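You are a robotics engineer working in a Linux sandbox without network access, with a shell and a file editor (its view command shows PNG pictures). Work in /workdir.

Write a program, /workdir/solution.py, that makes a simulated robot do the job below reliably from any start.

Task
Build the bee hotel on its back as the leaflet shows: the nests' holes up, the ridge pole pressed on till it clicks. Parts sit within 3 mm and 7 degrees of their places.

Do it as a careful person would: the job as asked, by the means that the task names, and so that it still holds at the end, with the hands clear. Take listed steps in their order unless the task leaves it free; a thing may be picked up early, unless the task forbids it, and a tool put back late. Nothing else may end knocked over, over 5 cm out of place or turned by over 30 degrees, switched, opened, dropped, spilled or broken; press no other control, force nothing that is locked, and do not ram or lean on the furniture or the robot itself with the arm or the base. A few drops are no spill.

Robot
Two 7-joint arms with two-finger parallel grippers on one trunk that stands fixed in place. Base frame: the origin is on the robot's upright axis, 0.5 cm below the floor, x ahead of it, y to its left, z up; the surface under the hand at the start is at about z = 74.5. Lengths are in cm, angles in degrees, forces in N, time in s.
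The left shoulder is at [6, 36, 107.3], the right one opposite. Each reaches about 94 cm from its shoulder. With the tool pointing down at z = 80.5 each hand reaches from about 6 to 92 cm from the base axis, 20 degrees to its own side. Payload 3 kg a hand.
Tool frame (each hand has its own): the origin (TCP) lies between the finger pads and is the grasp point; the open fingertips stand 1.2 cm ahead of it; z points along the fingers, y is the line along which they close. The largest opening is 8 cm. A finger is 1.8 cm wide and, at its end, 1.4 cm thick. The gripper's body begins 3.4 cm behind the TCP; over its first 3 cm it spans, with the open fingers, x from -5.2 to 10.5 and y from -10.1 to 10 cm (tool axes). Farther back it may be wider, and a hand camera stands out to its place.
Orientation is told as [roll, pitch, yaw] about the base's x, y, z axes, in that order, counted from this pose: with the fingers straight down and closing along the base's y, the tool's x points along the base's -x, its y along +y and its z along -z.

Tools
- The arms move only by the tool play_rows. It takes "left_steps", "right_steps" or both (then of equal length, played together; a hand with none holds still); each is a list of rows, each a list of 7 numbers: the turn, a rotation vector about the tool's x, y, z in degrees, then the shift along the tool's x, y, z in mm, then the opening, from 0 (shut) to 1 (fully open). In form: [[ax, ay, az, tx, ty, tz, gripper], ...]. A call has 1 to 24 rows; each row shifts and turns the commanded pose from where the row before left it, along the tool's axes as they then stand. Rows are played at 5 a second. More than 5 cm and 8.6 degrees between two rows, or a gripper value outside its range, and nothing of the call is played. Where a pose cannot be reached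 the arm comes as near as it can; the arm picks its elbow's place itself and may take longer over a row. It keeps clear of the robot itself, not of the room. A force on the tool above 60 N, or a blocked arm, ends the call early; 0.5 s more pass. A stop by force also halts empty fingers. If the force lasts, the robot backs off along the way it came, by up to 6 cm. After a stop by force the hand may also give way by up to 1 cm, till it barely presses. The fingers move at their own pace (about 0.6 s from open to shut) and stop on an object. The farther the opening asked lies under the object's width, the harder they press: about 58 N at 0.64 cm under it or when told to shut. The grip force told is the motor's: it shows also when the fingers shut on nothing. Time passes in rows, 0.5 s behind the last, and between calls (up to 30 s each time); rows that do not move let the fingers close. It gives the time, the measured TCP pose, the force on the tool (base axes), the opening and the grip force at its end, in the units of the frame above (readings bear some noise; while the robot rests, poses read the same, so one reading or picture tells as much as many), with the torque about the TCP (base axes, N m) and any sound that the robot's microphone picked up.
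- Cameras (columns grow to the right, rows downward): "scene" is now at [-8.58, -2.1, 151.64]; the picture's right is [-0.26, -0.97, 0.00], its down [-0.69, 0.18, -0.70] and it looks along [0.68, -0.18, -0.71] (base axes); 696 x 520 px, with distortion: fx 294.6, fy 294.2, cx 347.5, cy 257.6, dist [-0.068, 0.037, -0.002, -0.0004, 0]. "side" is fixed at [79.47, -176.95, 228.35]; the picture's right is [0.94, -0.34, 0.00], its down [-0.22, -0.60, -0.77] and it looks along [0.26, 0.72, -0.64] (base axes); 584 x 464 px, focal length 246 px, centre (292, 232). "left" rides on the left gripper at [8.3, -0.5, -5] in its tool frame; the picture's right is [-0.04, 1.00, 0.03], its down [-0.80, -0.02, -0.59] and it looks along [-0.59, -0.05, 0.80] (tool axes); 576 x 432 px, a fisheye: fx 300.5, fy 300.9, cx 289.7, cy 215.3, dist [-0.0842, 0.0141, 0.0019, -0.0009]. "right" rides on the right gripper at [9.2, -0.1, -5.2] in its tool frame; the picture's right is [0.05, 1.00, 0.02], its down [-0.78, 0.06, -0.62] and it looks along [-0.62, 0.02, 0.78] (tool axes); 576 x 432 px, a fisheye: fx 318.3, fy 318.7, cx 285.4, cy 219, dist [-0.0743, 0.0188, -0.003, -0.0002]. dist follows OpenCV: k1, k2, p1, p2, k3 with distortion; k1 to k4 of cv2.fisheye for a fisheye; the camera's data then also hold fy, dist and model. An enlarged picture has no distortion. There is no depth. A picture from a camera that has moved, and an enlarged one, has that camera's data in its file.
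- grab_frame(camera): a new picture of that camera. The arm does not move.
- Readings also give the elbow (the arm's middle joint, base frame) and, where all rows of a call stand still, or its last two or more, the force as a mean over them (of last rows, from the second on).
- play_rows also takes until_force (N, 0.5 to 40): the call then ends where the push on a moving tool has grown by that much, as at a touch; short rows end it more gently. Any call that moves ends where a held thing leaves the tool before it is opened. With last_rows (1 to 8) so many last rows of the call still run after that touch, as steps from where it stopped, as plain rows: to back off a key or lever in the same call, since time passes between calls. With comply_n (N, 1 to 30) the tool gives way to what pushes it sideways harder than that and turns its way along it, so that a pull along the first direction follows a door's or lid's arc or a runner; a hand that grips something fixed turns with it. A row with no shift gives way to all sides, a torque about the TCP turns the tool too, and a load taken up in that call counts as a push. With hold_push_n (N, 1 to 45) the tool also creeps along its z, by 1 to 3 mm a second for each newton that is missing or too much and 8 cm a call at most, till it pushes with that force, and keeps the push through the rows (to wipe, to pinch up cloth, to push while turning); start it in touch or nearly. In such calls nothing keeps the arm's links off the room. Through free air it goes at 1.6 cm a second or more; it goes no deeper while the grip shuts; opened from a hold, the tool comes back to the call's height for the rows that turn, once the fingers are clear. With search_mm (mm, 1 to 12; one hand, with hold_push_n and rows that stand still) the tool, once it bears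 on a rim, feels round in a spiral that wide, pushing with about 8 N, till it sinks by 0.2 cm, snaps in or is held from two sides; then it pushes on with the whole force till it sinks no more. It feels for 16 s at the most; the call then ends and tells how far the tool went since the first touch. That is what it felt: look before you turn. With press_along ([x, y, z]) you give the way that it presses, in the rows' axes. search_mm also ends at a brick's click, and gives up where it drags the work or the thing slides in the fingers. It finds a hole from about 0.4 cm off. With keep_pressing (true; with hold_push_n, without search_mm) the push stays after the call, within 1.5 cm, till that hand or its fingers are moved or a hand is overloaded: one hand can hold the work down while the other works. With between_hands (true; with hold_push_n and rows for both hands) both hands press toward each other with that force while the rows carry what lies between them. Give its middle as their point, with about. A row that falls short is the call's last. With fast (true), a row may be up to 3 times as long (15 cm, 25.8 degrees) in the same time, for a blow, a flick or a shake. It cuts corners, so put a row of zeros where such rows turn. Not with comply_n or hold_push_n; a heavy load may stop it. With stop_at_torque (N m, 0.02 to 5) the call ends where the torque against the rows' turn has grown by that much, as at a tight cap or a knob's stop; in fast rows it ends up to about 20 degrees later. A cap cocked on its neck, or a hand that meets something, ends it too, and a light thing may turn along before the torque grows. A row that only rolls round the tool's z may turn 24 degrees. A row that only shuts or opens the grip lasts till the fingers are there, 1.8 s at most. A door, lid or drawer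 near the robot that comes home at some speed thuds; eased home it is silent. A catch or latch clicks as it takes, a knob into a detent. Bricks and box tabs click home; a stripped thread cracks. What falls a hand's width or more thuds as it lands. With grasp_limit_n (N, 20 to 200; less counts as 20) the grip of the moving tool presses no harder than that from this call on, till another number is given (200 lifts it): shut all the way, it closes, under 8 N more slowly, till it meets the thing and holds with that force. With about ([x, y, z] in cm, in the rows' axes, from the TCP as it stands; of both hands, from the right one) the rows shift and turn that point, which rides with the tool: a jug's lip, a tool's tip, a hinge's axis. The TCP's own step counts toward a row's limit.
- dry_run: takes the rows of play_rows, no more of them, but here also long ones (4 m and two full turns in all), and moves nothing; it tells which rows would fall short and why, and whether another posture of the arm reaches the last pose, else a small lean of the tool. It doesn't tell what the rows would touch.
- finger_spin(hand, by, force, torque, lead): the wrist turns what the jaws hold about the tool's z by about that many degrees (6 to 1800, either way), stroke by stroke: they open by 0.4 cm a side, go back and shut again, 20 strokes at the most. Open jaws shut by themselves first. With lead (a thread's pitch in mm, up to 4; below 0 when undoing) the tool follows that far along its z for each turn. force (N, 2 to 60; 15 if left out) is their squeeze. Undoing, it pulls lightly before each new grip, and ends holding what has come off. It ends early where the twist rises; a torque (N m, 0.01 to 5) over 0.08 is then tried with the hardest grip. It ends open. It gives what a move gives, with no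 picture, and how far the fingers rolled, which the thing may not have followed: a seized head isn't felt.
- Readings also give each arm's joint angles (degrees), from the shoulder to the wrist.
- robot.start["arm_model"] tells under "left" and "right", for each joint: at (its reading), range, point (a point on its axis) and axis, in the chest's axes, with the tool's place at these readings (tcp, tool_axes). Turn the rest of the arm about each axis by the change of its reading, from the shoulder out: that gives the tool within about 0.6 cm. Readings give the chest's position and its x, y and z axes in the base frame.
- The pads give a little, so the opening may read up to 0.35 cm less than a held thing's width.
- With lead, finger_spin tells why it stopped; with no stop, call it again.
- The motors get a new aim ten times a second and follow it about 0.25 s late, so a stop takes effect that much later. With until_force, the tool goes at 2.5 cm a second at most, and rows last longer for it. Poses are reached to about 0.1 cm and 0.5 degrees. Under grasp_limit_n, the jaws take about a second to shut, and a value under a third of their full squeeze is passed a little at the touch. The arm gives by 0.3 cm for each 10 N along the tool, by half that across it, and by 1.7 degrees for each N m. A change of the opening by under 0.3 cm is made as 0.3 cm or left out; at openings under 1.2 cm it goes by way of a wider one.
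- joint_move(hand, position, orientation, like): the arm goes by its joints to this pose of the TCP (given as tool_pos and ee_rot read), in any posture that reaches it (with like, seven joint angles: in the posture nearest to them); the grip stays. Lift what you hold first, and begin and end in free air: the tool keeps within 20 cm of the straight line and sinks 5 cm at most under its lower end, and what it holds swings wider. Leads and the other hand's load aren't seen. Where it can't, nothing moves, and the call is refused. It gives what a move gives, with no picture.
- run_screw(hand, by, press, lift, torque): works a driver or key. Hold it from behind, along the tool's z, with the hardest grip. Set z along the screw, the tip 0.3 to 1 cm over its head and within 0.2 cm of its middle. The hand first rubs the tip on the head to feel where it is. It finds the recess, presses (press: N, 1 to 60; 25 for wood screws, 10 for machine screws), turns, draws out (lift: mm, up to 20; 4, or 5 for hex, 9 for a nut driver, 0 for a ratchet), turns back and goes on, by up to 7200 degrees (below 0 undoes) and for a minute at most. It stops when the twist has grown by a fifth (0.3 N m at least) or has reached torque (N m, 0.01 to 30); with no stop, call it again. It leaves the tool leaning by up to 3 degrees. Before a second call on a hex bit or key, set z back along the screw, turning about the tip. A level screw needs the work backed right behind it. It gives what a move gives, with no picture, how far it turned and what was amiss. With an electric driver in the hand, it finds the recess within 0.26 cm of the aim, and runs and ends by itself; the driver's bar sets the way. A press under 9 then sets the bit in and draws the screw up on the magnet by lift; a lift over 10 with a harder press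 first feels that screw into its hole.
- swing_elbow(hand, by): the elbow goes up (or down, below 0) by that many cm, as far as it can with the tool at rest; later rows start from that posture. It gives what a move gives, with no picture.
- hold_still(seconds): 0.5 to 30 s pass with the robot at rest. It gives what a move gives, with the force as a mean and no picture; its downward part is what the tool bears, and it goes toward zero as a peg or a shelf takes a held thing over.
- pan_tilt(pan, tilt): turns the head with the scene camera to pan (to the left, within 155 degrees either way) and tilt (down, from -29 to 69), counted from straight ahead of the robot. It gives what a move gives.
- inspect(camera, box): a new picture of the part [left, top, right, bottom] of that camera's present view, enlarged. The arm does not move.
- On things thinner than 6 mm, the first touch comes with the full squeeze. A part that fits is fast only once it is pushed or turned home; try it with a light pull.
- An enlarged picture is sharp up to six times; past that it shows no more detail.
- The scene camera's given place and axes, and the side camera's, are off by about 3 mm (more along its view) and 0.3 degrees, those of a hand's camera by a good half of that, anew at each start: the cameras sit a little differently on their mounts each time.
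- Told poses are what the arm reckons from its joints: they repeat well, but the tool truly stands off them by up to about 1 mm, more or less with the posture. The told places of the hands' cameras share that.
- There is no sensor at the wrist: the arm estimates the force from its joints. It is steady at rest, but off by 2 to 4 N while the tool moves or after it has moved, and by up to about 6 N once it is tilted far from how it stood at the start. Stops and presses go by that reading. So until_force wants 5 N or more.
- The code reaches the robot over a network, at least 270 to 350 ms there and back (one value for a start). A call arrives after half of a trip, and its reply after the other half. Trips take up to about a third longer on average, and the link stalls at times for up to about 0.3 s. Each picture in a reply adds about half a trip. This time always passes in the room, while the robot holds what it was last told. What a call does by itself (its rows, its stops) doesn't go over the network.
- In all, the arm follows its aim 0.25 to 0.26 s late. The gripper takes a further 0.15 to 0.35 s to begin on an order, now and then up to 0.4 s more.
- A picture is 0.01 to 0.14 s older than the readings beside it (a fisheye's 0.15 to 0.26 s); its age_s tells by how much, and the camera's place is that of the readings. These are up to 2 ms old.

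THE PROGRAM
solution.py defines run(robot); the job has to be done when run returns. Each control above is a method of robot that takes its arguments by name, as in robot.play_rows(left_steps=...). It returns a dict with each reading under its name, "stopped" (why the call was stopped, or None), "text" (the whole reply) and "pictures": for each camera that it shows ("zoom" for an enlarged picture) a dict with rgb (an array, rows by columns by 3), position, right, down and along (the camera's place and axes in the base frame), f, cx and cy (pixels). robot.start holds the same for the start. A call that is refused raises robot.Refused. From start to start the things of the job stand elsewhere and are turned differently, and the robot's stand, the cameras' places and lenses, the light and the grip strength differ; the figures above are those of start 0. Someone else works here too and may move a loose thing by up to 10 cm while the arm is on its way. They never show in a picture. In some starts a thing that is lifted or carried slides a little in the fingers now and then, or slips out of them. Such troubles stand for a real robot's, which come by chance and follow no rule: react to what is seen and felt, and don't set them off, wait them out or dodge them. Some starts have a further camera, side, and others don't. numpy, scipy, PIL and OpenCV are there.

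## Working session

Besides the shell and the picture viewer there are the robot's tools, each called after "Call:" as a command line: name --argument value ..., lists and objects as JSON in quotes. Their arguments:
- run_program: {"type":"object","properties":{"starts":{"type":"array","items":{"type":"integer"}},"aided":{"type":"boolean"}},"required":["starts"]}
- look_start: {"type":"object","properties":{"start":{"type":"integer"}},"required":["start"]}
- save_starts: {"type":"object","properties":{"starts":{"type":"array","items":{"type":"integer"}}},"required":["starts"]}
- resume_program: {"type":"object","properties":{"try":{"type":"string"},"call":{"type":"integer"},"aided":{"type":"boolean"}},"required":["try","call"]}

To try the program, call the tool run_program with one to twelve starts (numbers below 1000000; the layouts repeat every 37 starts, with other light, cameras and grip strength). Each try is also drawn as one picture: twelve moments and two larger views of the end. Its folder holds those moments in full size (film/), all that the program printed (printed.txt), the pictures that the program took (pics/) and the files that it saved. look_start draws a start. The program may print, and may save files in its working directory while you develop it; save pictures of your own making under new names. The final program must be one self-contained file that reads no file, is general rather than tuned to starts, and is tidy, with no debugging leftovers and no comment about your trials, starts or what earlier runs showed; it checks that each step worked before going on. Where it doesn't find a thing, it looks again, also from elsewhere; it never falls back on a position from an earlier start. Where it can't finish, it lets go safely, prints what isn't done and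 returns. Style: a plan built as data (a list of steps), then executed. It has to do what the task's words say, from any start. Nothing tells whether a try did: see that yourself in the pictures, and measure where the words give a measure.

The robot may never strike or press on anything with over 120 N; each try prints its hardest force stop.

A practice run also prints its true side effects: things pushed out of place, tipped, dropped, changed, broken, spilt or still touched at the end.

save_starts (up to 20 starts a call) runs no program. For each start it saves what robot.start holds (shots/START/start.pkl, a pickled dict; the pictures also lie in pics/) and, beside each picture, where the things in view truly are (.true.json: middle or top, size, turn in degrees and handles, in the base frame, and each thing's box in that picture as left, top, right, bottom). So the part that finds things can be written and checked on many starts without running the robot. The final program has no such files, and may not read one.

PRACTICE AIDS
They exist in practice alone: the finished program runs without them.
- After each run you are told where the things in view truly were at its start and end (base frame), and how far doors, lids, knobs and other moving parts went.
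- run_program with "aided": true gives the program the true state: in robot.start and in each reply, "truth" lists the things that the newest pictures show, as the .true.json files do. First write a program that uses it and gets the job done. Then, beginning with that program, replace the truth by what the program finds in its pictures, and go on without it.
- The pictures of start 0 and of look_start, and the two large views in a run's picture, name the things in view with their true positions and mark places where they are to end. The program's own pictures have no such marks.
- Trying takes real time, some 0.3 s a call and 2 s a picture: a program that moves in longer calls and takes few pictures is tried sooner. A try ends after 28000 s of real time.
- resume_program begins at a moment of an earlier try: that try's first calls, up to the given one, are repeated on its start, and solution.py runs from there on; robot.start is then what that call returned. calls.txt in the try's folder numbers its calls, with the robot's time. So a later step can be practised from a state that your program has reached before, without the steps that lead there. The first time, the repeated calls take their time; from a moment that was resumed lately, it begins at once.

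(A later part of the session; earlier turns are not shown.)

```bash
cd /workdir && ls; ls src dev runs; wc -l src/*.py dev/*.py; for s in 75 76 77; do echo == $s; cat runs/010_start$s/log.txt | cut -c1-220; done
```

```text
__pycache__
dev
pics
runs
shots
solution.py
src
start0
dev:
ba.py
base0.py
build.sh
fix009.pkl
hooks.py
leaf.py
lib.py
mont.py
t1.py
t2.py
t3.py
t4.py
t5.py
t6.py
tri.py
x_model.py
x_survey.py

runs:
003_start0
004_start0
005_start0
006_start37
006_start38
006_start39
006_start40
006_start41
006_start42
007_start0
008_start0
009_start0
009_start20
010_start75
010_start76
010_start77

src:
a_geometry.py
b_models.py
c_vision.py
d_arm.py
e_bench.py
f_routes.py
h_builder.py
   99 src/a_geometry.py
  285 src/b_models.py
  231 src/c_vision.py
  141 src/d_arm.py
  138 src/e_bench.py
   52 src/f_routes.py
   68 src/h_builder.py
   45 dev/ba.py
   38 dev/base0.py
   29 dev/hooks.py
   23 dev/leaf.py
   60 dev/lib.py
   14 dev/mont.py
   11 dev/t1.py
   15 dev/t2.py
   31 dev/t3.py
    9 dev/t4.py
    4 dev/t5.py
   10 dev/t6.py
   40 dev/tri.py
   31 dev/x_model.py
   19 dev/x_survey.py
 1393 total
== 75
[   4|   4]     play right 6 {} (33.91 -58.01 112.98|yaw -0.1 tilt 0.1) F [ 0.   0.3 -0.8] open 8.0  {"right joints allow a turn about the tool's z of": [220.0, -230.0]}
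[   5|   8]     play left 13 {} (49.00 57.96 117.03|yaw 0.1 tilt 0.1) F [-1.4 -2.5 -1.9] open 8.0  {"left joints allow a turn about the tool's z of": [230.0, -140.0]}
[   8|  11]     play left 7 {} (67.98 47.90 116.95|yaw 0.1 tilt 0.1) F [ 1.1 -1.5  1. ] open 8.0  {"left joints allow a turn about the tool's z of": [200.0, -130.0]}
[  12|  14]     play left 8 {} (49.03 35.09 117.08|yaw -0.4 tilt 0.2) F [-0.3 -3.7  1.1] open 8.0  {"left joints allow a turn about the tool's z of": [270.0, -120.0]}
[  16|  18]     play left 8 {} (67.98 16.10 116.95|yaw 0.1 tilt 0.1) F [ 0.9 -1.7 -1.2] open 8.0  {"left joints allow a turn about the tool's z of": [230.0, -100.0]}
[  19|  22]     play left 7 {} (48.99 11.97 117.00|yaw 0.1 tilt 0.1) F [ 0.3 -1.4 -1.7] open 8.0  {"left joints allow a turn about the tool's z of": [240.0, -90.0]}
[  24|  27]     play left 15 {} (34.05 57.97 112.93|yaw -0.0 tilt 0.1) F [ 1.1 -0.7  0.3] open 8.0  {"left joints allow a turn about the tool's z of": [230.0, -220.0]}
[  25|  30]     play right 6 {} (48.99 -57.90 117.04|yaw -0.1 tilt 0.0) F [ 0.8  0.6 -0.3] open 8.0  {"right joints allow a turn about the tool's z of": [150.0, -180.0]}
[  28|  33]     play right 7 {} (67.98 -47.95 116.89|yaw -0.1 tilt 0.0) F [ 0.4 -1.6 -1.7] open 8.0  {"right joints allow a turn about the tool's z of": [130.0, -220.0]}
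[  30|  37]     play right 8 {} (48.97 -35.13 117.04|yaw 0.3 tilt 0.1) F [ 1.  -1.3  0.4] open 8.0  {"right joints allow a turn about the tool's z of": [170.0, -210.0]}
[  34|  41]     play right 8 {} (67.97 -16.01 117.07|yaw 0.2 tilt 0.1) F [-0.7 -0.1  0.6] open 8.0  {"right joints allow a turn about the tool's z of": [90.0, -250.0]}
[  37|  44]     play right 7 {} (49.04 -11.92 116.91|yaw -0.2 tilt 0.2) F [ 1.  -0.4 -0.6] open 8.0  {"right joints allow a turn about the tool's z of": [130.0, -230.0]}
[  41|  44] leaflet ('(95.66 -2.43 74.59|yaw -12.5 tilt 0.4)', np.float64(0.9658584145133142))
[  46|  44] True (71.83 -9.77 74.31|yaw -112.6 tilt 0.0) 0.9933333313150563
[  50|  54]     play right 15 {} (33.96 -58.08 113.10|yaw -0.1 tilt 0.2) F [-1.1  0.2  0. ] open 8.0  {"right joints allow a turn about the tool's z of": [220.0, -230.0]}
[  52|  59]     play left 19 {} (67.11 -6.03 105.13|yaw -34.5 tilt 6.0) F [-1.3 -0.8 -1.7] open 8.0  {"left joints allow a turn about the tool's z of": [220.0, -130.0]}
[  55|  62]     play left 6 {} (70.95 -8.55 90.76|yaw -34.6 tilt 23.6) F [ 1.  -4.4  0.6] open 8.0  {"left joints allow a turn about the tool's z of": [240.0, -150.0]}
[  58|  67]     play left 11 {} (70.03 -11.06 91.57|yaw 10.5 tilt 22.2) F [ 1.3 -1.1 -0.8] open 8.0  {"left joints allow a turn about the tool's z of": [280.0, -80.0]}
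[  62|  72]     play left 19 {} (73.10 -6.95 91.55|yaw -79.5 tilt 22.0) F [ 0.2 -3.1  2.5] open 8.0  {"left joints allow a turn about the tool's z of": [170.0, -190.0]}
[  67|  80]     play left 23 {} (70.25 -8.23 102.08|yaw 145.3 tilt 19.7) F [ 0.9 -2.9  0.2] open 8.0  {"left joints allow a turn about the tool's z of": [50.0, -310.0]}
[  69|  80] gauge left 16 5 (71.79 -9.94 74.20|yaw -112.6 tilt 0.0) 0.9943148698239669 [ 0.31  0.18 -0.22] [-0.1  -0.04  0.09]
[  74|  90]     play left 34 {} (33.84 58.02 112.74|yaw 0.2 tilt 0.3) F [ 0.3 -2.1  1.9] open 8.0  {"left joints allow a turn about the tool's z of": [230.0, -220.0]}
[  76|  94]     play right 15 {} (66.08 -13.98 105.35|yaw 20.4 tilt 6.0) F [-0.3 -0.1 -1. ] open 8.0  {"right joints allow a turn about the tool's z of": [120.0, -240.0]}
[  79|  97]     play right 6 {} (70.32 -12.53 90.91|yaw 20.7 tilt 23.8) F [ 1.4 -0.5 -0.1] open 8.0  {"right joints allow a turn about the tool's z of": [160.0, -250.0]}
[  81| 101]     play right 11 {} (69.68 -9.47 91.61|yaw -24.6 tilt 22.3) F [ 1.8 -2.6  1.2] open 8.0  {"right joints allow a turn about the tool's z of": [100.0, -300.0]}
[  84| 105]     play right 11 {} (73.19 -11.07 93.30|yaw -69.3 tilt 0.0) F [ 0.3 -1.3 -1.1] open 8.0  {"right joints allow a turn about the tool's z of": [30.0, -320.0]}
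[  89| 113]     play right 23 {} (72.45 -14.66 91.61|yaw 65.1 tilt 22.0) F [ 0.1  0.5 -0.9] open 8.0  {"right joints allow a turn about the tool's z of": [190.0, -190.0]}
[  92| 117]     play right 12 {} (75.43 -12.65 93.02|yaw 120.7 tilt 11.9) F [-1.1 -0.8 -0.6] open 8.0  {"right joints allow a turn about the tool's z of": [230.0, -130.0]}
[  96| 122]     play right 15 {} (72.84 -10.39 92.32|yaw -159.5 tilt 0.3) F [-0.2 -0.6 -1.4] open 8.0  {"right joints allow a turn about the tool's z of": [300.0, -50.0]}
[  98| 125]     play right 5 {} (69.67 -11.55 102.42|yaw -159.6 tilt 19.9) F [ 2.  -0.6 -0.2] open 8.0  {"right joints allow a turn about the tool's z of": [300.0, -60.0]}
[ 100| 125] gauge right 21 8 (71.78 -9.94 74.24|yaw -112.6 tilt 0.1) 0.990963725141456 [-0.01 -0.05  0.21] [ 0.02 -0.16  0.22]
[ 138| 125] missing {}
[ 152| 157]     play right 23 {} (84.53 -7.61 90.21|yaw 66.5 tilt 24.0) F [-0.3 -0.7 -0.7] open 8.0  {"right joints allow a turn about the tool's z of": [180.0, -170.0]}
[ 156| 164]     play right 21 {} (33.81 -57.93 112.78|yaw 0.1 tilt 0.3) F [-2.3 -0.5 -1.4] open 8.0  {"right joints allow a turn about the tool's z of": [220.0, -230.0]}
[ 158| 169]     play left 18 {} (82.77 15.36 89.91|yaw -73.6 tilt 23.7) F [ 0.1 -1.2 -0.3] open 8.0  {"left joints allow a turn about the tool's z of": [160.0, -200.0]}
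[ 162| 174]     play left 20 {} (34.16 58.25 112.81|yaw -0.4 tilt 0.4) F [ 0.6 -2.7 -0.2] open 8.0  {"left joints allow a turn about the tool's z of": [230.0, -220.0]}
[ 162| 174] end
== 76
[   4|   5]     play right 14 {} (34.05 -57.99 113.03|yaw -0.1 tilt 0.0) F [-0.5  0.5  0.4] open 8.0  {"right joints allow a turn about the tool's z of": [220.0, -230.0]}
[   6|   9]     play left 13 {} (48.96 58.05 117.04|yaw -0.1 tilt 0.0) F [ 0.5 -0.1 -1. ] open 8.0  {"left joints allow a turn about the tool's z of": [230.0, -140.0]}
[   9|  13]     play left 7 {} (68.06 48.02 116.92|yaw 0.0 tilt 0.0) F [ 0.5 -0.9  0.6] open 8.0  {"left joints allow a turn about the tool's z of": [200.0, -130.0]}
[  13|  16]     play left 8 {} (49.05 34.96 117.01|yaw -0.1 tilt 0.0) F [ 1.  -0.8 -0.3] open 8.0  {"left joints allow a turn about the tool's z of": [270.0, -120.0]}
[  16|  20]     play left 8 {} (68.01 16.08 116.97|yaw 0.5 tilt 0.1) F [ 0.5 -1.5  0.7] open 8.0  {"left joints allow a turn about the tool's z of": [230.0, -100.0]}
[  19|  24]     play left 7 {} (48.96 12.09 117.05|yaw -0.1 tilt 0.0) F [0.8 0.  0.1] open 8.0  {"left joints allow a turn about the tool's z of": [240.0, -90.0]}
[  24|  29]     play left 15 {} (34.12 58.03 112.89|yaw -0.1 tilt 0.0) F [-0.3 -0.8  1.5] open 8.0  {"left joints allow a turn about the tool's z of": [230.0, -220.0]}
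[  25|  32]     play right 6 {} (49.02 -57.89 116.97|yaw -0.1 tilt 0.0) F [-0.9  0.2 -0.6] open 8.0  {"right joints allow a turn about the tool's z of": [140.0, -230.0]}
[  28|  35]     play right 7 {} (67.87 -48.02 117.03|yaw 0.3 tilt 0.1) F [-0.2 -1.6  1.9] open 8.0  {"right joints allow a turn about the tool's z of": [130.0, -200.0]}
[  30|  39]     play right 8 {} (49.11 -34.92 117.08|yaw -0.3 tilt 0.0) F [-2.2 -1.1 -0.7] open 8.0  {"right joints allow a turn about the tool's z of": [120.0, -270.0]}
[  34|  43]     play right 8 {} (67.89 -15.93 116.99|yaw 0.2 tilt 0.2) F [-0.5  0.  -0.2] open 8.0  {"right joints allow a turn about the tool's z of": [100.0, -230.0]}
[  37|  46]     play right 7 {} (48.97 -12.03 116.96|yaw 0.1 tilt 0.1) F [0.2 0.4 0.7] open 8.0  {"right joints allow a turn about the tool's z of": [90.0, -240.0]}
[  40|  46] leaflet ('(90.83 2.01 73.42|yaw 1.9 tilt 1.1)', np.float64(0.9393498197528767))
[  45|  46] True (69.88 1.63 74.32|yaw 173.4 tilt 0.0) 0.9760809185279891
[  49|  55]     play right 7 {} (62.94 -4.67 105.00|yaw 29.2 tilt 6.0) F [-2.5 -0.1  0.6] open 8.0  {"right joints allow a turn about the tool's z of": [120.0, -240.0]}
[  51|  58]     play right 6 {} (66.89 -2.47 90.69|yaw 29.1 tilt 23.7) F [-1.  -0.1 -2. ] open 8.0  {"right joints allow a turn about the tool's z of": [160.0, -250.0]}
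[  54|  62]     play right 11 {} (65.85 0.26 91.39|yaw -15.7 tilt 22.2) F [-1.4 -1.3 -0.4] open 8.0  {"right joints allow a turn about the tool's z of": [100.0, -290.0]}
[  58|  66]     play right 11 {} (69.39 -0.86 92.94|yaw -60.5 tilt 0.1) F [-1.8 -0.1 -0.1] open 8.0  {"right joints allow a turn about the tool's z of": [40.0, -320.0]}
[  63|  74]     play right 23 {} (69.15 -4.17 91.41|yaw 74.3 tilt 21.9) F [-1.  -1.8  0.4] open 8.0  {"right joints allow a turn about the tool's z of": [200.0, -180.0]}
[  66|  78]     play right 12 {} (71.53 -1.77 92.77|yaw 129.2 tilt 12.1) F [-0.7 -2.   0.5] open 8.0  {"right joints allow a turn about the tool's z of": [240.0, -120.0]}
[  69|  83]     play right 15 {} (68.70 -0.25 91.95|yaw -150.8 tilt 0.1) F [-1.8  0.5 -1.4] open 8.0  {"right joints allow a turn about the tool's z of": [310.0, -50.0]}
[  72|  86]     play right 5 {} (65.87 -1.88 102.06|yaw -150.8 tilt 19.8) F [-2.1  0.2 -0.4] open 8.0  {"right joints allow a turn about the tool's z of": [330.0, -60.0]}
[  73|  86] gauge right 16 8 (69.89 2.05 73.34|yaw 173.1 tilt 0.1) 0.995093536152555 [-0.02 -0.1   0.  ] [0.09 0.09 0.26]
[  78|  96]     play right 33 {} (34.09 -58.11 112.80|yaw 0.1 tilt 0.2) F [-1.   0.2 -1.4] open 8.0  {"right joints allow a turn about the tool's z of": [220.0, -230.0]}
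[  80| 101]     play left 16 {} (62.99 4.22 104.34|yaw -29.4 tilt 6.0) F [1.6 0.9 0.6] open 8.0  {"left joints allow a turn about the tool's z of": [210.0, -150.0]}
[  83| 104]     play left 6 {} (67.05 2.06 89.96|yaw -29.5 tilt 24.0) F [-0.9  0.1 -0.2] open 8.0  {"left joints allow a turn about the tool's z of": [250.0, -160.0]}
[  86| 108]     play left 11 {} (66.05 -0.61 90.73|yaw 15.7 tilt 22.1) F [ 0.5 -0.2  0.7] open 8.0  {"left joints allow a turn about the tool's z of": [290.0, -100.0]}
[  89| 112]     play left 11 {} (69.57 0.73 92.10|yaw 60.7 tilt 0.1) F [-0.2 -0.1 -0.3] open 8.0  {"left joints allow a turn about the tool's z of": [310.0, -50.0]}
[  94| 120]     play left 23 {} (68.99 3.71 90.74|yaw -74.5 tilt 21.8) F [ 1.1 -1.   1. ] open 8.0  {"left joints allow a turn about the tool's z of": [180.0, -200.0]}
[  97| 124]     play left 12 {} (71.35 1.55 91.99|yaw -129.2 tilt 12.1) F [-1.  -0.9  0. ] open 8.0  {"left joints allow a turn about the tool's z of": [110.0, -240.0]}
[ 100| 129]     play left 15 {} (68.62 0.27 91.24|yaw 150.7 tilt 0.0) F [ 1.  -0.4  1.6] open 8.0  {"left joints allow a turn about the tool's z of": [40.0, -320.0]}
[ 103| 132]     play left 5 {} (65.81 1.94 101.14|yaw 150.3 tilt 20.0) F [-0.1 -0.2 -0.3] open 8.0  {"left joints allow a turn about the tool's z of": [60.0, -330.0]}
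[ 104| 132] gauge left 24 8 (69.88 2.11 73.37|yaw 173.2 tilt 0.1) 0.9945467763669749 [ 0.02 -0.03 -0.17] [-0.09  0.06 -0.02]
[ 136| 132] missing {'cane bundle': 1}
[ 151| 165]     play left 33 {} (33.92 57.98 112.91|yaw -0.2 tilt 0.3) F [0.4 0.6 0.1] open 8.0  {"left joints allow a turn about the tool's z of": [230.0, -220.0]}
[ 154| 171]     play right 19 {} (82.35 -4.19 89.16|yaw 84.3 tilt 24.1) F [-1.8 -1.7  0.7] open 8.0  {"right joints allow a turn about the tool's z of": [190.0, -150.0]}
[ 158| 178]     play right 22 {} (34.06 -58.08 112.97|yaw 0.0 tilt 0.1) F [-0.7 -1.1  0.6] open 8.0  {"right joints allow a turn about the tool's z of": [220.0, -230.0]}
[ 161| 183]     play left 17 {} (81.83 19.66 89.01|yaw -75.0 tilt 23.8) F [ 0.2 -0.2 -0.1] open 8.0  {"left joints allow a turn about the tool's z of": [150.0, -210.0]}
[ 164| 189]     play left 19 {} (34.07 58.13 112.80|yaw -0.3 tilt 0.2) F [ 1.5 -1.1  0.8] open 8.0  {"left joints allow a turn about the tool's z of": [230.0, -220.0]}
[ 164| 189] end
== 77
[   5|   5]     play right 11 {} (34.01 -57.99 112.93|yaw 0.0 tilt 0.0) F [0.2 0.4 0.3] open 8.01  {"right joints allow a turn about the tool's z of": [220.0, -230.0]}
[   6|   9]     play left 12 {} (48.94 58.02 116.99|yaw 0.0 tilt 0.0) F [ 1.3 -1.5  1.2] open 8.01  {"left joints allow a turn about the tool's z of": [190.0, -140.0]}
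[   9|  12]     play left 7 {} (68.06 48.03 117.00|yaw 0.1 tilt 0.0) F [0.8 0.5 0.4] open 8.01  {"left joints allow a turn about the tool's z of": [200.0, -130.0]}
[  13|  16]     play left 8 {} (48.93 35.02 116.95|yaw 0.0 tilt 0.0) F [2.2 0.5 1.6] open 8.01  {"left joints allow a turn about the tool's z of": [270.0, -120.0]}
[  17|  20]     play left 8 {} (67.99 15.97 117.05|yaw 0.0 tilt 0.0) F [1.1 0.2 1.9] open 8.01  {"left joints allow a turn about the tool's z of": [230.0, -100.0]}
[  20|  24]     play left 7 {} (48.98 12.07 116.96|yaw 0.0 tilt 0.0) F [1.2 0.7 2.3] open 8.01  {"left joints allow a turn about the tool's z of": [240.0, -90.0]}
[  25|  30]     play left 15 {} (34.11 57.93 113.10|yaw 0.0 tilt 0.0) F [2.  0.7 2.7] open 8.01  {"left joints allow a turn about the tool's z of": [230.0, -220.0]}
[  26|  32]     play right 6 {} (49.03 -57.97 117.01|yaw 0.0 tilt 0.0) F [-0.4 -0.7 -0.3] open 8.01  {"right joints allow a turn about the tool's z of": [140.0, -230.0]}
[  29|  36]     play right 7 {} (67.94 -48.01 117.05|yaw 0.0 tilt 0.0) F [-0.3 -0.2  0.1] open 8.01  {"right joints allow a turn about the tool's z of": [130.0, -200.0]}
[  32|  40]     play right 8 {} (49.03 -35.05 116.99|yaw 0.0 tilt 0.0) F [-0.3 -0.3  0. ] open 8.01  {"right joints allow a turn about the tool's z of": [120.0, -270.0]}
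[  36|  44]     play right 8 {} (67.96 -15.98 116.97|yaw 0.0 tilt 0.0) F [-0.8 -0.4 -0.9] open 8.01  {"right joints allow a turn about the tool's z of": [100.0, -230.0]}
[  39|  47]     play right 7 {} (49.05 -12.03 117.00|yaw 0.0 tilt 0.0) F [-0.2  0.  -0.7] open 8.01  {"right joints allow a turn about the tool's z of": [90.0, -240.0]}
[  42|  47] leaflet ('(91.74 -2.41 74.73|yaw -1.1 tilt 2.0)', np.float64(1.0088608206644412))
[  47|  47] True (78.39 -6.00 74.26|yaw 179.8 tilt 0.0) 1.0555790662629907
[  51|  58]     play right 15 {} (33.90 -57.97 113.01|yaw 0.0 tilt 0.0) F [-1.   0.1 -1.1] open 8.01  {"right joints allow a turn about the tool's z of": [220.0, -230.0]}
[  54|  63]     play left 19 {} (71.60 -3.27 105.78|yaw -31.1 tilt 5.9) F [1.3 0.4 1.4] open 8.01  {"left joints allow a turn about the tool's z of": [220.0, -130.0]}
[  57|  66]     play left 6 {} (75.59 -5.52 91.36|yaw -31.6 tilt 23.9) F [ 1.4 -0.2  0.1] open 8.01  {"left joints allow a turn about the tool's z of": [230.0, -140.0]}
[  60|  70]     play left 11 {} (74.19 -8.46 92.11|yaw 13.8 tilt 22.1) F [-0.3  0.7  0.5] open 8.01  {"left joints allow a turn about the tool's z of": [280.0, -80.0]}
[  64|  76]     play left 19 {} (78.10 -3.98 92.20|yaw -76.4 tilt 21.9) F [1.7 0.9 1.5] open 8.01  {"left joints allow a turn about the tool's z of": [170.0, -190.0]}
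[  69|  84]     play left 23 {} (74.55 -6.64 102.81|yaw 148.8 tilt 20.0) F [ 1.1 -0.5  1. ] open 8.01  {"left joints allow a turn about the tool's z of": [50.0, -310.0]}
[  70|  84] gauge left 16 5 (78.14 -5.69 74.42|yaw 179.7 tilt 0.0) 1.052417419771147 [0.14 0.04 0.04] [ 0.09 -0.09  0.11]
[  75|  94]     play left 33 {} (34.25 58.19 112.90|yaw -0.3 tilt 0.2) F [1.7 0.6 0.1] open 8.01  {"left joints allow a turn about the tool's z of": [230.0, -220.0]}
[  78|  98]     play right 16 {} (70.88 -10.44 105.88|yaw 21.3 tilt 6.1) F [-1.9 -0.8 -1.4] open 8.01  {"right joints allow a turn about the tool's z of": [130.0, -220.0]}
[  80| 102]     play right 6 {} (74.97 -8.77 91.60|yaw 21.5 tilt 24.1) F [-0.5 -1.   0.1] open 8.01  {"right joints allow a turn about the tool's z of": [150.0, -240.0]}
[  83| 106]     play right 11 {} (74.92 -6.13 92.30|yaw -23.8 tilt 22.0) F [-0.9 -2.3  0.6] open 8.01  {"right joints allow a turn about the tool's z of": [90.0, -290.0]}
[  86| 110]     play right 11 {} (78.51 -8.37 93.82|yaw -68.6 tilt 0.3) F [-0.7  0.  -1.1] open 8.01  {"right joints allow a turn about the tool's z of": [40.0, -310.0]}
[  91| 118]     play right 23 {} (76.57 -10.93 92.26|yaw 66.4 tilt 22.1) F [-0.6 -0.1 -0.3] open 8.01  {"right joints allow a turn about the tool's z of": [200.0, -180.0]}
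[  94| 122]     play right 12 {} (78.98 -9.77 93.59|yaw 121.3 tilt 12.1) F [-1.6  0.8 -0.2] open 8.01  {"right joints allow a turn about the tool's z of": [230.0, -110.0]}
[  98| 128]     play right 15 {} (77.25 -8.33 92.90|yaw -158.8 tilt 0.4) F [-0.1 -0.2  0.3] open 8.01  {"right joints allow a turn about the tool's z of": [310.0, -40.0]}
[ 100| 131]     play right 5 {} (74.12 -9.69 102.64|yaw -158.5 tilt 19.5) F [-0.6 -1.5  0.4] open 8.01  {"right joints allow a turn about the tool's z of": [330.0, -50.0]}
[ 102| 131] gauge right 21 8 (78.10 -5.68 74.48|yaw 179.7 tilt 0.0) 1.0514029792832222 [ 0.2  -0.05  0.27] [-0.02 -0.14 -0.01]
[ 134| 131] missing {}
[ 147| 162]     play right 17 {} (66.48 -10.36 90.76|yaw 127.5 tilt 23.8) F [-1.2  0.6 -0.5] open 8.01  {"right joints allow a turn about the tool's z of": [250.0, -130.0]}
[ 152| 169]     play right 23 {} (34.15 -58.11 112.96|yaw 0.2 tilt 0.3) F [-0.5  0.3  0.6] open 8.01  {"right joints allow a turn about the tool's z of": [220.0, -230.0]}
[ 154| 174]     play left 15 {} (52.19 9.85 90.51|yaw -52.3 tilt 23.9) F [ 1.1 -0.3  1.5] open 8.01  {"left joints allow a turn about the tool's z of": [230.0, -180.0]}
[ 157| 179]     play left 17 {} (34.11 58.01 113.01|yaw -0.2 tilt 0.2) F [ 1.9 -0.1  2.8] open 8.01  {"left joints allow a turn about the tool's z of": [230.0, -220.0]}
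[ 157| 179] end
```

```bash
cd /workdir && cat src/a_geometry.py src/b_models.py
```

```text
"""Builds the bee hotel on its back, step by step as the leaflet shows.

Every part is found by fitting its model to the hand cameras' pictures.  Lengths are in cm,
angles in degrees, and a pose is a 4 x 4 matrix in the base frame unless it is named otherwise.
"""
import copy
import itertools
from collections import namedtuple

import cv2
import numpy as np
from scipy import fft, ndimage
from scipy.spatial import ConvexHull, cKDTree
from scipy.spatial.transform import Rotation

# ---------------------------------------------------------------------------- poses

X, Y, Z = np.eye(3)


def unit(v):
    v = np.asarray(v, float)
    return v / np.maximum(np.linalg.norm(v, axis=-1, keepdims=True), 1e-9)


def pose(position=(0, 0, 0), axes=np.eye(3)):
    matrix = np.eye(4)
    matrix[:3, :3], matrix[:3, 3] = axes, position
    return matrix


def turn(rotvec):
    return pose(axes=Rotation.from_rotvec(rotvec, degrees=True).as_matrix())


def flat_pose(x, y, z, yaw=0.0):
    return pose((x, y, z)) @ turn(Z * yaw)


def inverse(matrix):
    return pose(-matrix[:3, :3].T @ matrix[:3, 3], matrix[:3, :3].T)


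def apply(matrix, points):
    return np.asarray(points, float) @ matrix[:3, :3].T + matrix[:3, 3]


def shifted(matrix, by):
    return pose(by) @ matrix


def scaled(matrix, factor):
    return pose(matrix[:3, 3] * factor, matrix[:3, :3])


def turn_between(a, b):
    """The rotation vector from pose a to pose b, in a's axes."""
    return Rotation.from_matrix(a[:3, :3].T @ b[:3, :3]).as_rotvec(degrees=True)


def angle_between(a, b):
    return np.degrees(np.arccos(np.clip((np.sum(a[:3, :3] * b[:3, :3]) - 1) / 2, -1, 1)))


def gap(a, b):
    return np.linalg.norm(a[:3, 3] - b[:3, 3])


def heading(v):
    return np.degrees(np.arctan2(v[1], v[0]))


def wrap(angle, period=360.0):
    return (angle + period / 2) % period - period / 2


def ring(radius, count, centre=(0, 0), start=0.0):
    angles = np.radians(start + 360 * np.arange(count) / count)
    return np.add(centre, radius * np.c_[np.cos(angles), np.sin(angles)])


def stack(*layers):
    """The corners of a solid, from (outline, height) pairs."""
    return np.vstack([np.c_[outline, np.full(len(outline), z)] for outline, z in layers])


def box(x, y, z):
    return np.array(list(itertools.product(x, y, z)), float)


def rectangle(half_x, half_y, centre=(0, 0)):
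    return np.add(centre, [(-half_x, -half_y), (half_x, -half_y), (half_x, half_y), (-half_x, half_y)])


def along(a, b, spacing):
    count = max(1, int(round(np.linalg.norm(b - a) / spacing)))
    return a + (b - a) * ((np.arange(count) + 0.5) / count)[:, None]


# ---------------------------------------------------------------------------- the kit's parts
# Sizes are for a kit of scale 1; the scale of the kit at hand is measured.  A part's origin is
# the middle of its underside.  The shell's is under the middle of its box, with y to the ridge.

FLOOR, RIM, PEG_TOP = 1.4, 5.8, 4.0
OUTER, INNER, GROOVE = 8.1, 6.9, 7.31
PITCH, SLOT = 4.8, 0.66
DIVIDER = (14.5, 0.6, 4.4)
NEST = (3.96, 3.96, 6.4)
GABLE = (14.4, 4.1, 4.4)
ROOF = (11.0, 1.4, 7.5)
POLE = (2.2, 2.2, 8.3)
GABLE_PEG, GABLE_BORE = (2.6, 9.42), -0.81
ROOF_MIDDLE, ROOF_BORE, ROOF_SLOPE = (5.845, 10.46), 3.2, 32.0
RIDGE_PEG, POLE_BORE = 13.74, 0.42
PLATE_TIP, EAVE = 15.11, 10.9
RACK_FLOOR, RACK_TOP = 0.8, 2.4
LEAFLET = (14.5, 42.0, 27.0)


# A way to stand or lie on the table, with the outline that then shows from above, and its height.
Rest = namedtuple("Rest", "pose outline height period")
# A place to grip a part: its middle as seen from above, the heading of the jaws' line, and the width.
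Clamp = namedtuple("Clamp", "middle yaw width")


def border(polygon):
    """Points round a counter-clockwise polygon, each with the normal that points inward."""
    return np.array([(point, unit(b - a)[::-1] * (-1, 1))
                     for a, b in zip(polygon, np.roll(polygon, -1, axis=0)) for point in along(a, b, 0.25)])


class Shape:
    """A union of convex solids, with the edges a camera can see of it and points on its skin."""

    def __init__(self, size, colour, period, clamps=()):
        self.size, self.colour, self.period, self.clamps = np.array(size), colour, period, list(clamps)
        self.solids, self.corners = [], np.zeros((0, 3))
        self.edges = np.zeros((0, 4, 3))    # point, direction, and each side's normal times its width
        self.outline = np.zeros((0, 2, 2))  # the top face's border: point, and normal into the face
        self.skin = np.zeros((0, 3))
        self.lying = []

    @property
    def upright(self):
        return Rest(np.eye(4), self.outline, self.size[2], self.period)

    def add_solid(self, corners, shown=lambda points, directions: True, spacing=0.5):
        planes = ConvexHull(corners).equations
        planes = planes[np.unique(planes.round(3) + 0.0, axis=0, return_index=True)[1]]
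        on = np.abs(corners @ planes[:, :3].T + planes[:, 3]) < 2e-3
        edges = []
        for i, j in itertools.combinations(range(len(planes)), 2):
            ends = corners[on[:, i] & on[:, j]]
            if len(ends) == 2:
                way = unit(ends[1] - ends[0])
                sides = [planes[k, :3] * np.linalg.norm(np.cross(corners[on[:, k]] - ends[0], way), axis=1).max()
                         for k in (i, j)]
                edges += [(point, way, *sides) for point in along(*ends, 0.35)]
        edges = np.array(edges)
        edges = edges[shown(edges[:, 0], edges[:, 1]) & (self.depth(edges[:, 0]) > 0.01)]
        apart = (self.edges[:, 0] @ planes[:, :3].T + planes[:, 3]).max(axis=1) > 0.01
        self.edges = np.vstack([self.edges[apart], edges])
        grid = box(*(np.linspace(a, b, int((b - a) / spacing) + 2) for a, b in zip(corners.min(0), corners.max(0))))
        depths = grid @ planes[:, :3].T + planes[:, 3]
        skin = (grid - depths.max(1)[:, None] * planes[depths.argmax(1), :3])[np.abs(depths.max(1)) < spacing / 2]
        skin = skin[(skin @ planes[:, :3].T + planes[:, 3]).max(axis=1) < 0.02]
        self.skin = np.vstack([self.skin, skin, corners])
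        self.solids.append(planes)
        self.corners = np.vstack([self.corners, corners])

    def add_border(self, polygon, hole=False, drawn=True):
        """A border of the top face, counter-clockwise; drawn if it is not an edge of a solid already."""
        self.outline = np.vstack([self.outline, border(polygon) * [[1], [-1 if hole else 1]]])
        for point, (x, y) in border(polygon) if drawn else ():
            self.add_mark((*point, self.size[2]), (y, -x, 0), Z)

    def add_lying(self, rotvec, rounded=False, period=180):
        corners = apply(turn(rotvec), self.corners)
        low, high = corners.min(axis=0), corners.max(axis=0)
        shift = -np.r_[(low + high)[:2] / 2, low[2]]
        flat = (corners + shift)[:, :2].round(2)
        self.lying.append(Rest(pose(shift) @ turn(rotvec), border(flat[ConvexHull(flat).vertices]),
                               (high - low)[2] / (2 if rounded else 1), period))

    def add_hole(self, centre, radius):
        self.add_border(ring(radius / np.cos(np.pi / 8), 8, centre), hole=True)

    def add_mark(self, point, direction, facing):
        """An edge that shows whenever the surface that bears it faces the camera."""
        self.edges = np.vstack([self.edges, [(point, direction, facing, np.zeros(3))]])

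    def depth(self, points):
        """Roughly how far the points lie outside the shape."""
        depths = [(points @ planes[:, :3].T + planes[:, 3]).max(axis=1) for planes in self.solids]
        return np.min(depths, axis=0) if depths else np.ones(len(points))


def upright_only(points, directions):
    return np.abs(directions[:, 2]) > 0.99


def make_shell():
    shape = Shape((2 * OUTER, 2 * OUTER, RIM), "wood", 90)
    eave = PLATE_TIP - EAVE * np.tan(np.radians(ROOF_SLOPE))
    plate = [(0, PLATE_TIP), (EAVE, eave), (-EAVE, eave), (EAVE - 0.75, eave - 1.3), (0.75 - EAVE, eave - 1.3)]
    shape.add_solid(stack((plate, 0), (plate, FLOOR)), lambda p, d: p[:, 2] > 0.1)
    shape.add_solid(box((-OUTER, OUTER), (-OUTER, OUTER), (0, FLOOR)), lambda p, d: p[:, 2] > 0.1)
    for quarter in range(4):
        side = turn(Z * 90 * quarter)
        shape.add_solid(apply(side, box((-OUTER, OUTER), (GROOVE, OUTER), (FLOOR, RIM))))
        for span in between_slots(GROOVE):
            shape.add_solid(apply(side, box(span, (INNER, GROOVE), (FLOOR, RIM))),
                            lambda p, d: np.abs(p[:, :2]).max(axis=1) < INNER + 0.01)
        shape.clamps.append(Clamp(side[:2, 0] * (INNER + OUTER) / 2, 90 * quarter, OUTER - INNER))
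    bores = [apply(roof_seat(side), [(x, 0, 0)])[0, :2] for side in (-1, 1) for x in (-ROOF_BORE, ROOF_BORE)]
    for peg in [(0, RIDGE_PEG), GABLE_PEG, (-GABLE_PEG[0], GABLE_PEG[1]), *bores]:
        shape.add_solid(stack((ring(0.31, 8, peg), FLOOR), (ring(0.31, 8, peg), PEG_TOP - 0.15)), upright_only)
    shape.add_border(rectangle(OUTER, OUTER), drawn=False)
    shape.add_border(rectangle(INNER, INNER), hole=True, drawn=False)
    return shape


def between_slots(end):
    near, far = (PITCH - SLOT) / 2, (PITCH + SLOT) / 2
    return (-end, -far), (-near, near), (far, end)


def make_divider(colour, slots_up):
    shape = Shape(DIVIDER, colour, 180, [Clamp((0, 0), 90, DIVIDER[1])])
    end, half, height = DIVIDER[0] / 2, DIVIDER[1] / 2, DIVIDER[2]
    middle = height / 2
    profiles = [[(0.1 - end, 0), (end - 0.1, 0), (end, 0.35), (-end, 0.35), (end, middle), (-end, middle)]]
    profiles += [[(a, middle), (b, middle), (a, height - 0.4), (b, height - 0.4), (a + 0.15, height), (b - 0.15, height)]
                 for a, b in between_slots(end)]
    for profile in profiles:
        shape.add_solid(np.array([(x, y, z if slots_up else height - z) for x, z in profile for y in (-half, half)]))
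    shape.add_border(rectangle(end - 0.1, half), drawn=False)
    return shape


def make_block():
    shape = Shape(NEST, "red", 180, [Clamp((0, 0), yaw, 4.0) for yaw in (0, 90)])
    body, face = rectangle(2.01, 2.01), rectangle(1.91, 1.91)
    shape.add_solid(stack((face, 0), (body, 0.11), (body, NEST[2] - 0.11), (face, NEST[2])))
    shape.add_border(rectangle(1.97, 1.97), drawn=False)
    for x in (-0.9, 0.9):
        shape.add_border(rectangle(0.245, 1.3, (x, 0)), hole=True)
    return shape


def make_canes():
    shape = Shape(NEST, "straw", 60, [Clamp((0, 0), yaw, 3.9) for yaw in range(15, 180, 30)])
    body = ring(NEST[0] / 2, 12)
    shape.add_solid(stack((body, 0), (body, NEST[2])), upright_only)
    for centre in [(0, 0), *ring(0.795, 6), *ring(1.56, 12)]:
        shape.add_hole(centre, 0.26)
    for x, y in body:
        shape.add_mark((x, y, 0), unit((-y, x, 0)), unit((x, y, -0.4)))
    return shape


def make_log():
    shape = Shape(NEST, "wood", 60, [Clamp((0, 0), yaw, 3.9) for yaw in range(15, 180, 30)])
    body, face = ring(1.96, 24), ring(1.81, 24)
    shape.add_solid(stack((face, 0), (body, 0.13), (body, NEST[2] - 0.13), (face, NEST[2])),
                    lambda p, d: p[:, 2] < NEST[2] - 0.5)
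    shape.add_border(face)
    shape.add_hole((0, 0), 0.34)
    for centre in ring(1.1, 6):
        shape.add_hole(centre, 0.26)
    return shape


def make_gable():
    """The gable is gripped off its middle, where the inner finger finds room between two nests."""
    shape = Shape(GABLE, "yellow", 360, [Clamp((side * PITCH / 2, -0.2), 90, 3.7) for side in (-1, 1)])
    end, half = GABLE[0] / 2, GABLE[1] / 2
    face = np.array([(-end, -half), (end, -half), (end, 0.38 - half), (0.78, half), (-0.78, half), (-end, 0.38 - half)])
    shape.add_solid(stack((face, 0), (face, GABLE[2])))
    shape.add_border(face, drawn=False)
    for x, y, radius in ((-GABLE_PEG[0], GABLE_BORE, 0.32), (GABLE_PEG[0], GABLE_BORE, 0.42), (0, -0.81, 0.35),
                         (0, 0.8, 0.35), (-1.3, 0, 0.25), (1.3, 0, 0.25), (-4.21, -1.21, 0.25), (4.21, -1.21, 0.25)):
        shape.add_hole((x, y), radius)
    return shape


def make_roof():
    shape = Shape(ROOF, "blue", 180, [Clamp((0, 0), 90, ROOF[1])])
    face = rectangle(ROOF[0] / 2, ROOF[1] / 2)
    shape.add_solid(stack((face, 0), (face, ROOF[2])))
    shape.add_border(face, drawn=False)
    for x in (-ROOF_BORE, ROOF_BORE):
        shape.add_hole((x, 0), 0.35)
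    return shape


def make_pole():
    shape = Shape(POLE, "red", 15, [Clamp((0, 0), yaw, POLE[0]) for yaw in range(0, 180, 30)])
    body = ring(POLE[0] / 2 + 0.01, 20)
    shape.add_solid(stack((body, 0), (body, POLE[2] - 0.24), (ring(POLE[0] / 2 - 0.24, 20), POLE[2])))
    shape.add_border(body, drawn=False)
    for x, y in ring(POLE_BORE, 12):
        shape.add_mark((x, y, 0), unit((-y, x, 0)), -Z)
    shape.add_lying(Y * 90, rounded=True)
    return shape


def make_cheeks(size):
    """The piece of a rack that holds a board of this size, in the board's frame."""
    shape = Shape((0.82 * size[0], size[1] + 4.4, RACK_TOP), "wood", 180)
    for side in (-1, 1):
        across = side * (size[1] / 2 + np.array([0.1, 2.2]))
        shape.add_solid(box(shape.size[0] * np.array([-0.5, 0.5]), across, (-RACK_FLOOR, RACK_TOP - RACK_FLOOR)))
    return shape


def make_leaflet():
    """The leaflet stands like a tent, with its origin at the foot of its face."""
    shape = Shape(LEAFLET, "white", 360)
    depth, width, height = LEAFLET
    corners = [(x, y, z) for x, z in ((0, 0), (depth, height), (1.5 * depth, 0)) for y in (-width / 2, width / 2)]
    shape.add_solid(np.array(corners), lambda p, d: p[:, 0] < depth + 0.01, spacing=1.2)
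    return shape


def roof_seat(side):
    return flat_pose(side * ROOF_MIDDLE[0], ROOF_MIDDLE[1], FLOOR, -side * ROOF_SLOPE)


def make_shapes():
    return {"shell": make_shell(), "white divider": make_divider("white", True),
            "green divider": make_divider("green", False), "nest block": make_block(),
            "cane bundle": make_canes(), "drilled log": make_log(), "gable block": make_gable(),
            "roof board": make_roof(), "ridge pole": make_pole(), "leaflet": make_leaflet()}


class Thing:
    """A shape somewhere in the room."""

    def __init__(self, kind, shape, at, scale):
        self.kind, self.shape, self.at, self.scale = kind, shape, at, scale
        self.seat = None    # where it sits in the shell's frame, once it is built in
        self.rack = None    # the piece of a rack that it was found in

    def copy(self, at):
        return Thing(self.kind, self.shape, at, self.scale)

    def place(self, points):
        return apply(self.at, np.asarray(points) * self.scale)

    @property
    def size(self):
        return self.shape.size * self.scale

    @property
    def middle(self):
        return self.place(Z * self.shape.size[2] / 2)

    @property
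    def skin(self):
        return self.place(self.shape.skin)

    def hides(self, eye, points):
        """Which of the points this thing hides from the eye."""
        back = inverse(self.at)
        eye = apply(back, eye) / self.scale
        rays = apply(back, points) / self.scale - eye
        low, high = self.shape.corners.min(axis=0), self.shape.corners.max(axis=0)
        near = np.flatnonzero(pierced(np.c_[np.vstack([np.eye(3), -np.eye(3)]), np.r_[-high, low]], eye, rays))
        hidden = np.zeros(len(points), bool)
        if len(near):
            hidden[near] = np.any([pierced(planes, eye, rays[near]) for planes in self.shape.solids], axis=0)
        return hidden


def pierced(planes, eye, rays):
    """Which of the stretches from the eye to eye + ray pass through a convex solid."""
    rates = rays @ planes[:, :3].T + 1e-12
    crossings = -(planes[:, :3] @ eye + planes[:, 3] + 0.01) / rates
    enter = np.where(rates < 0, crossings, 0).max(axis=1, initial=0)
    leave = np.where(rates > 0, crossings, 1).min(axis=1, initial=1)
    return enter < leave
```

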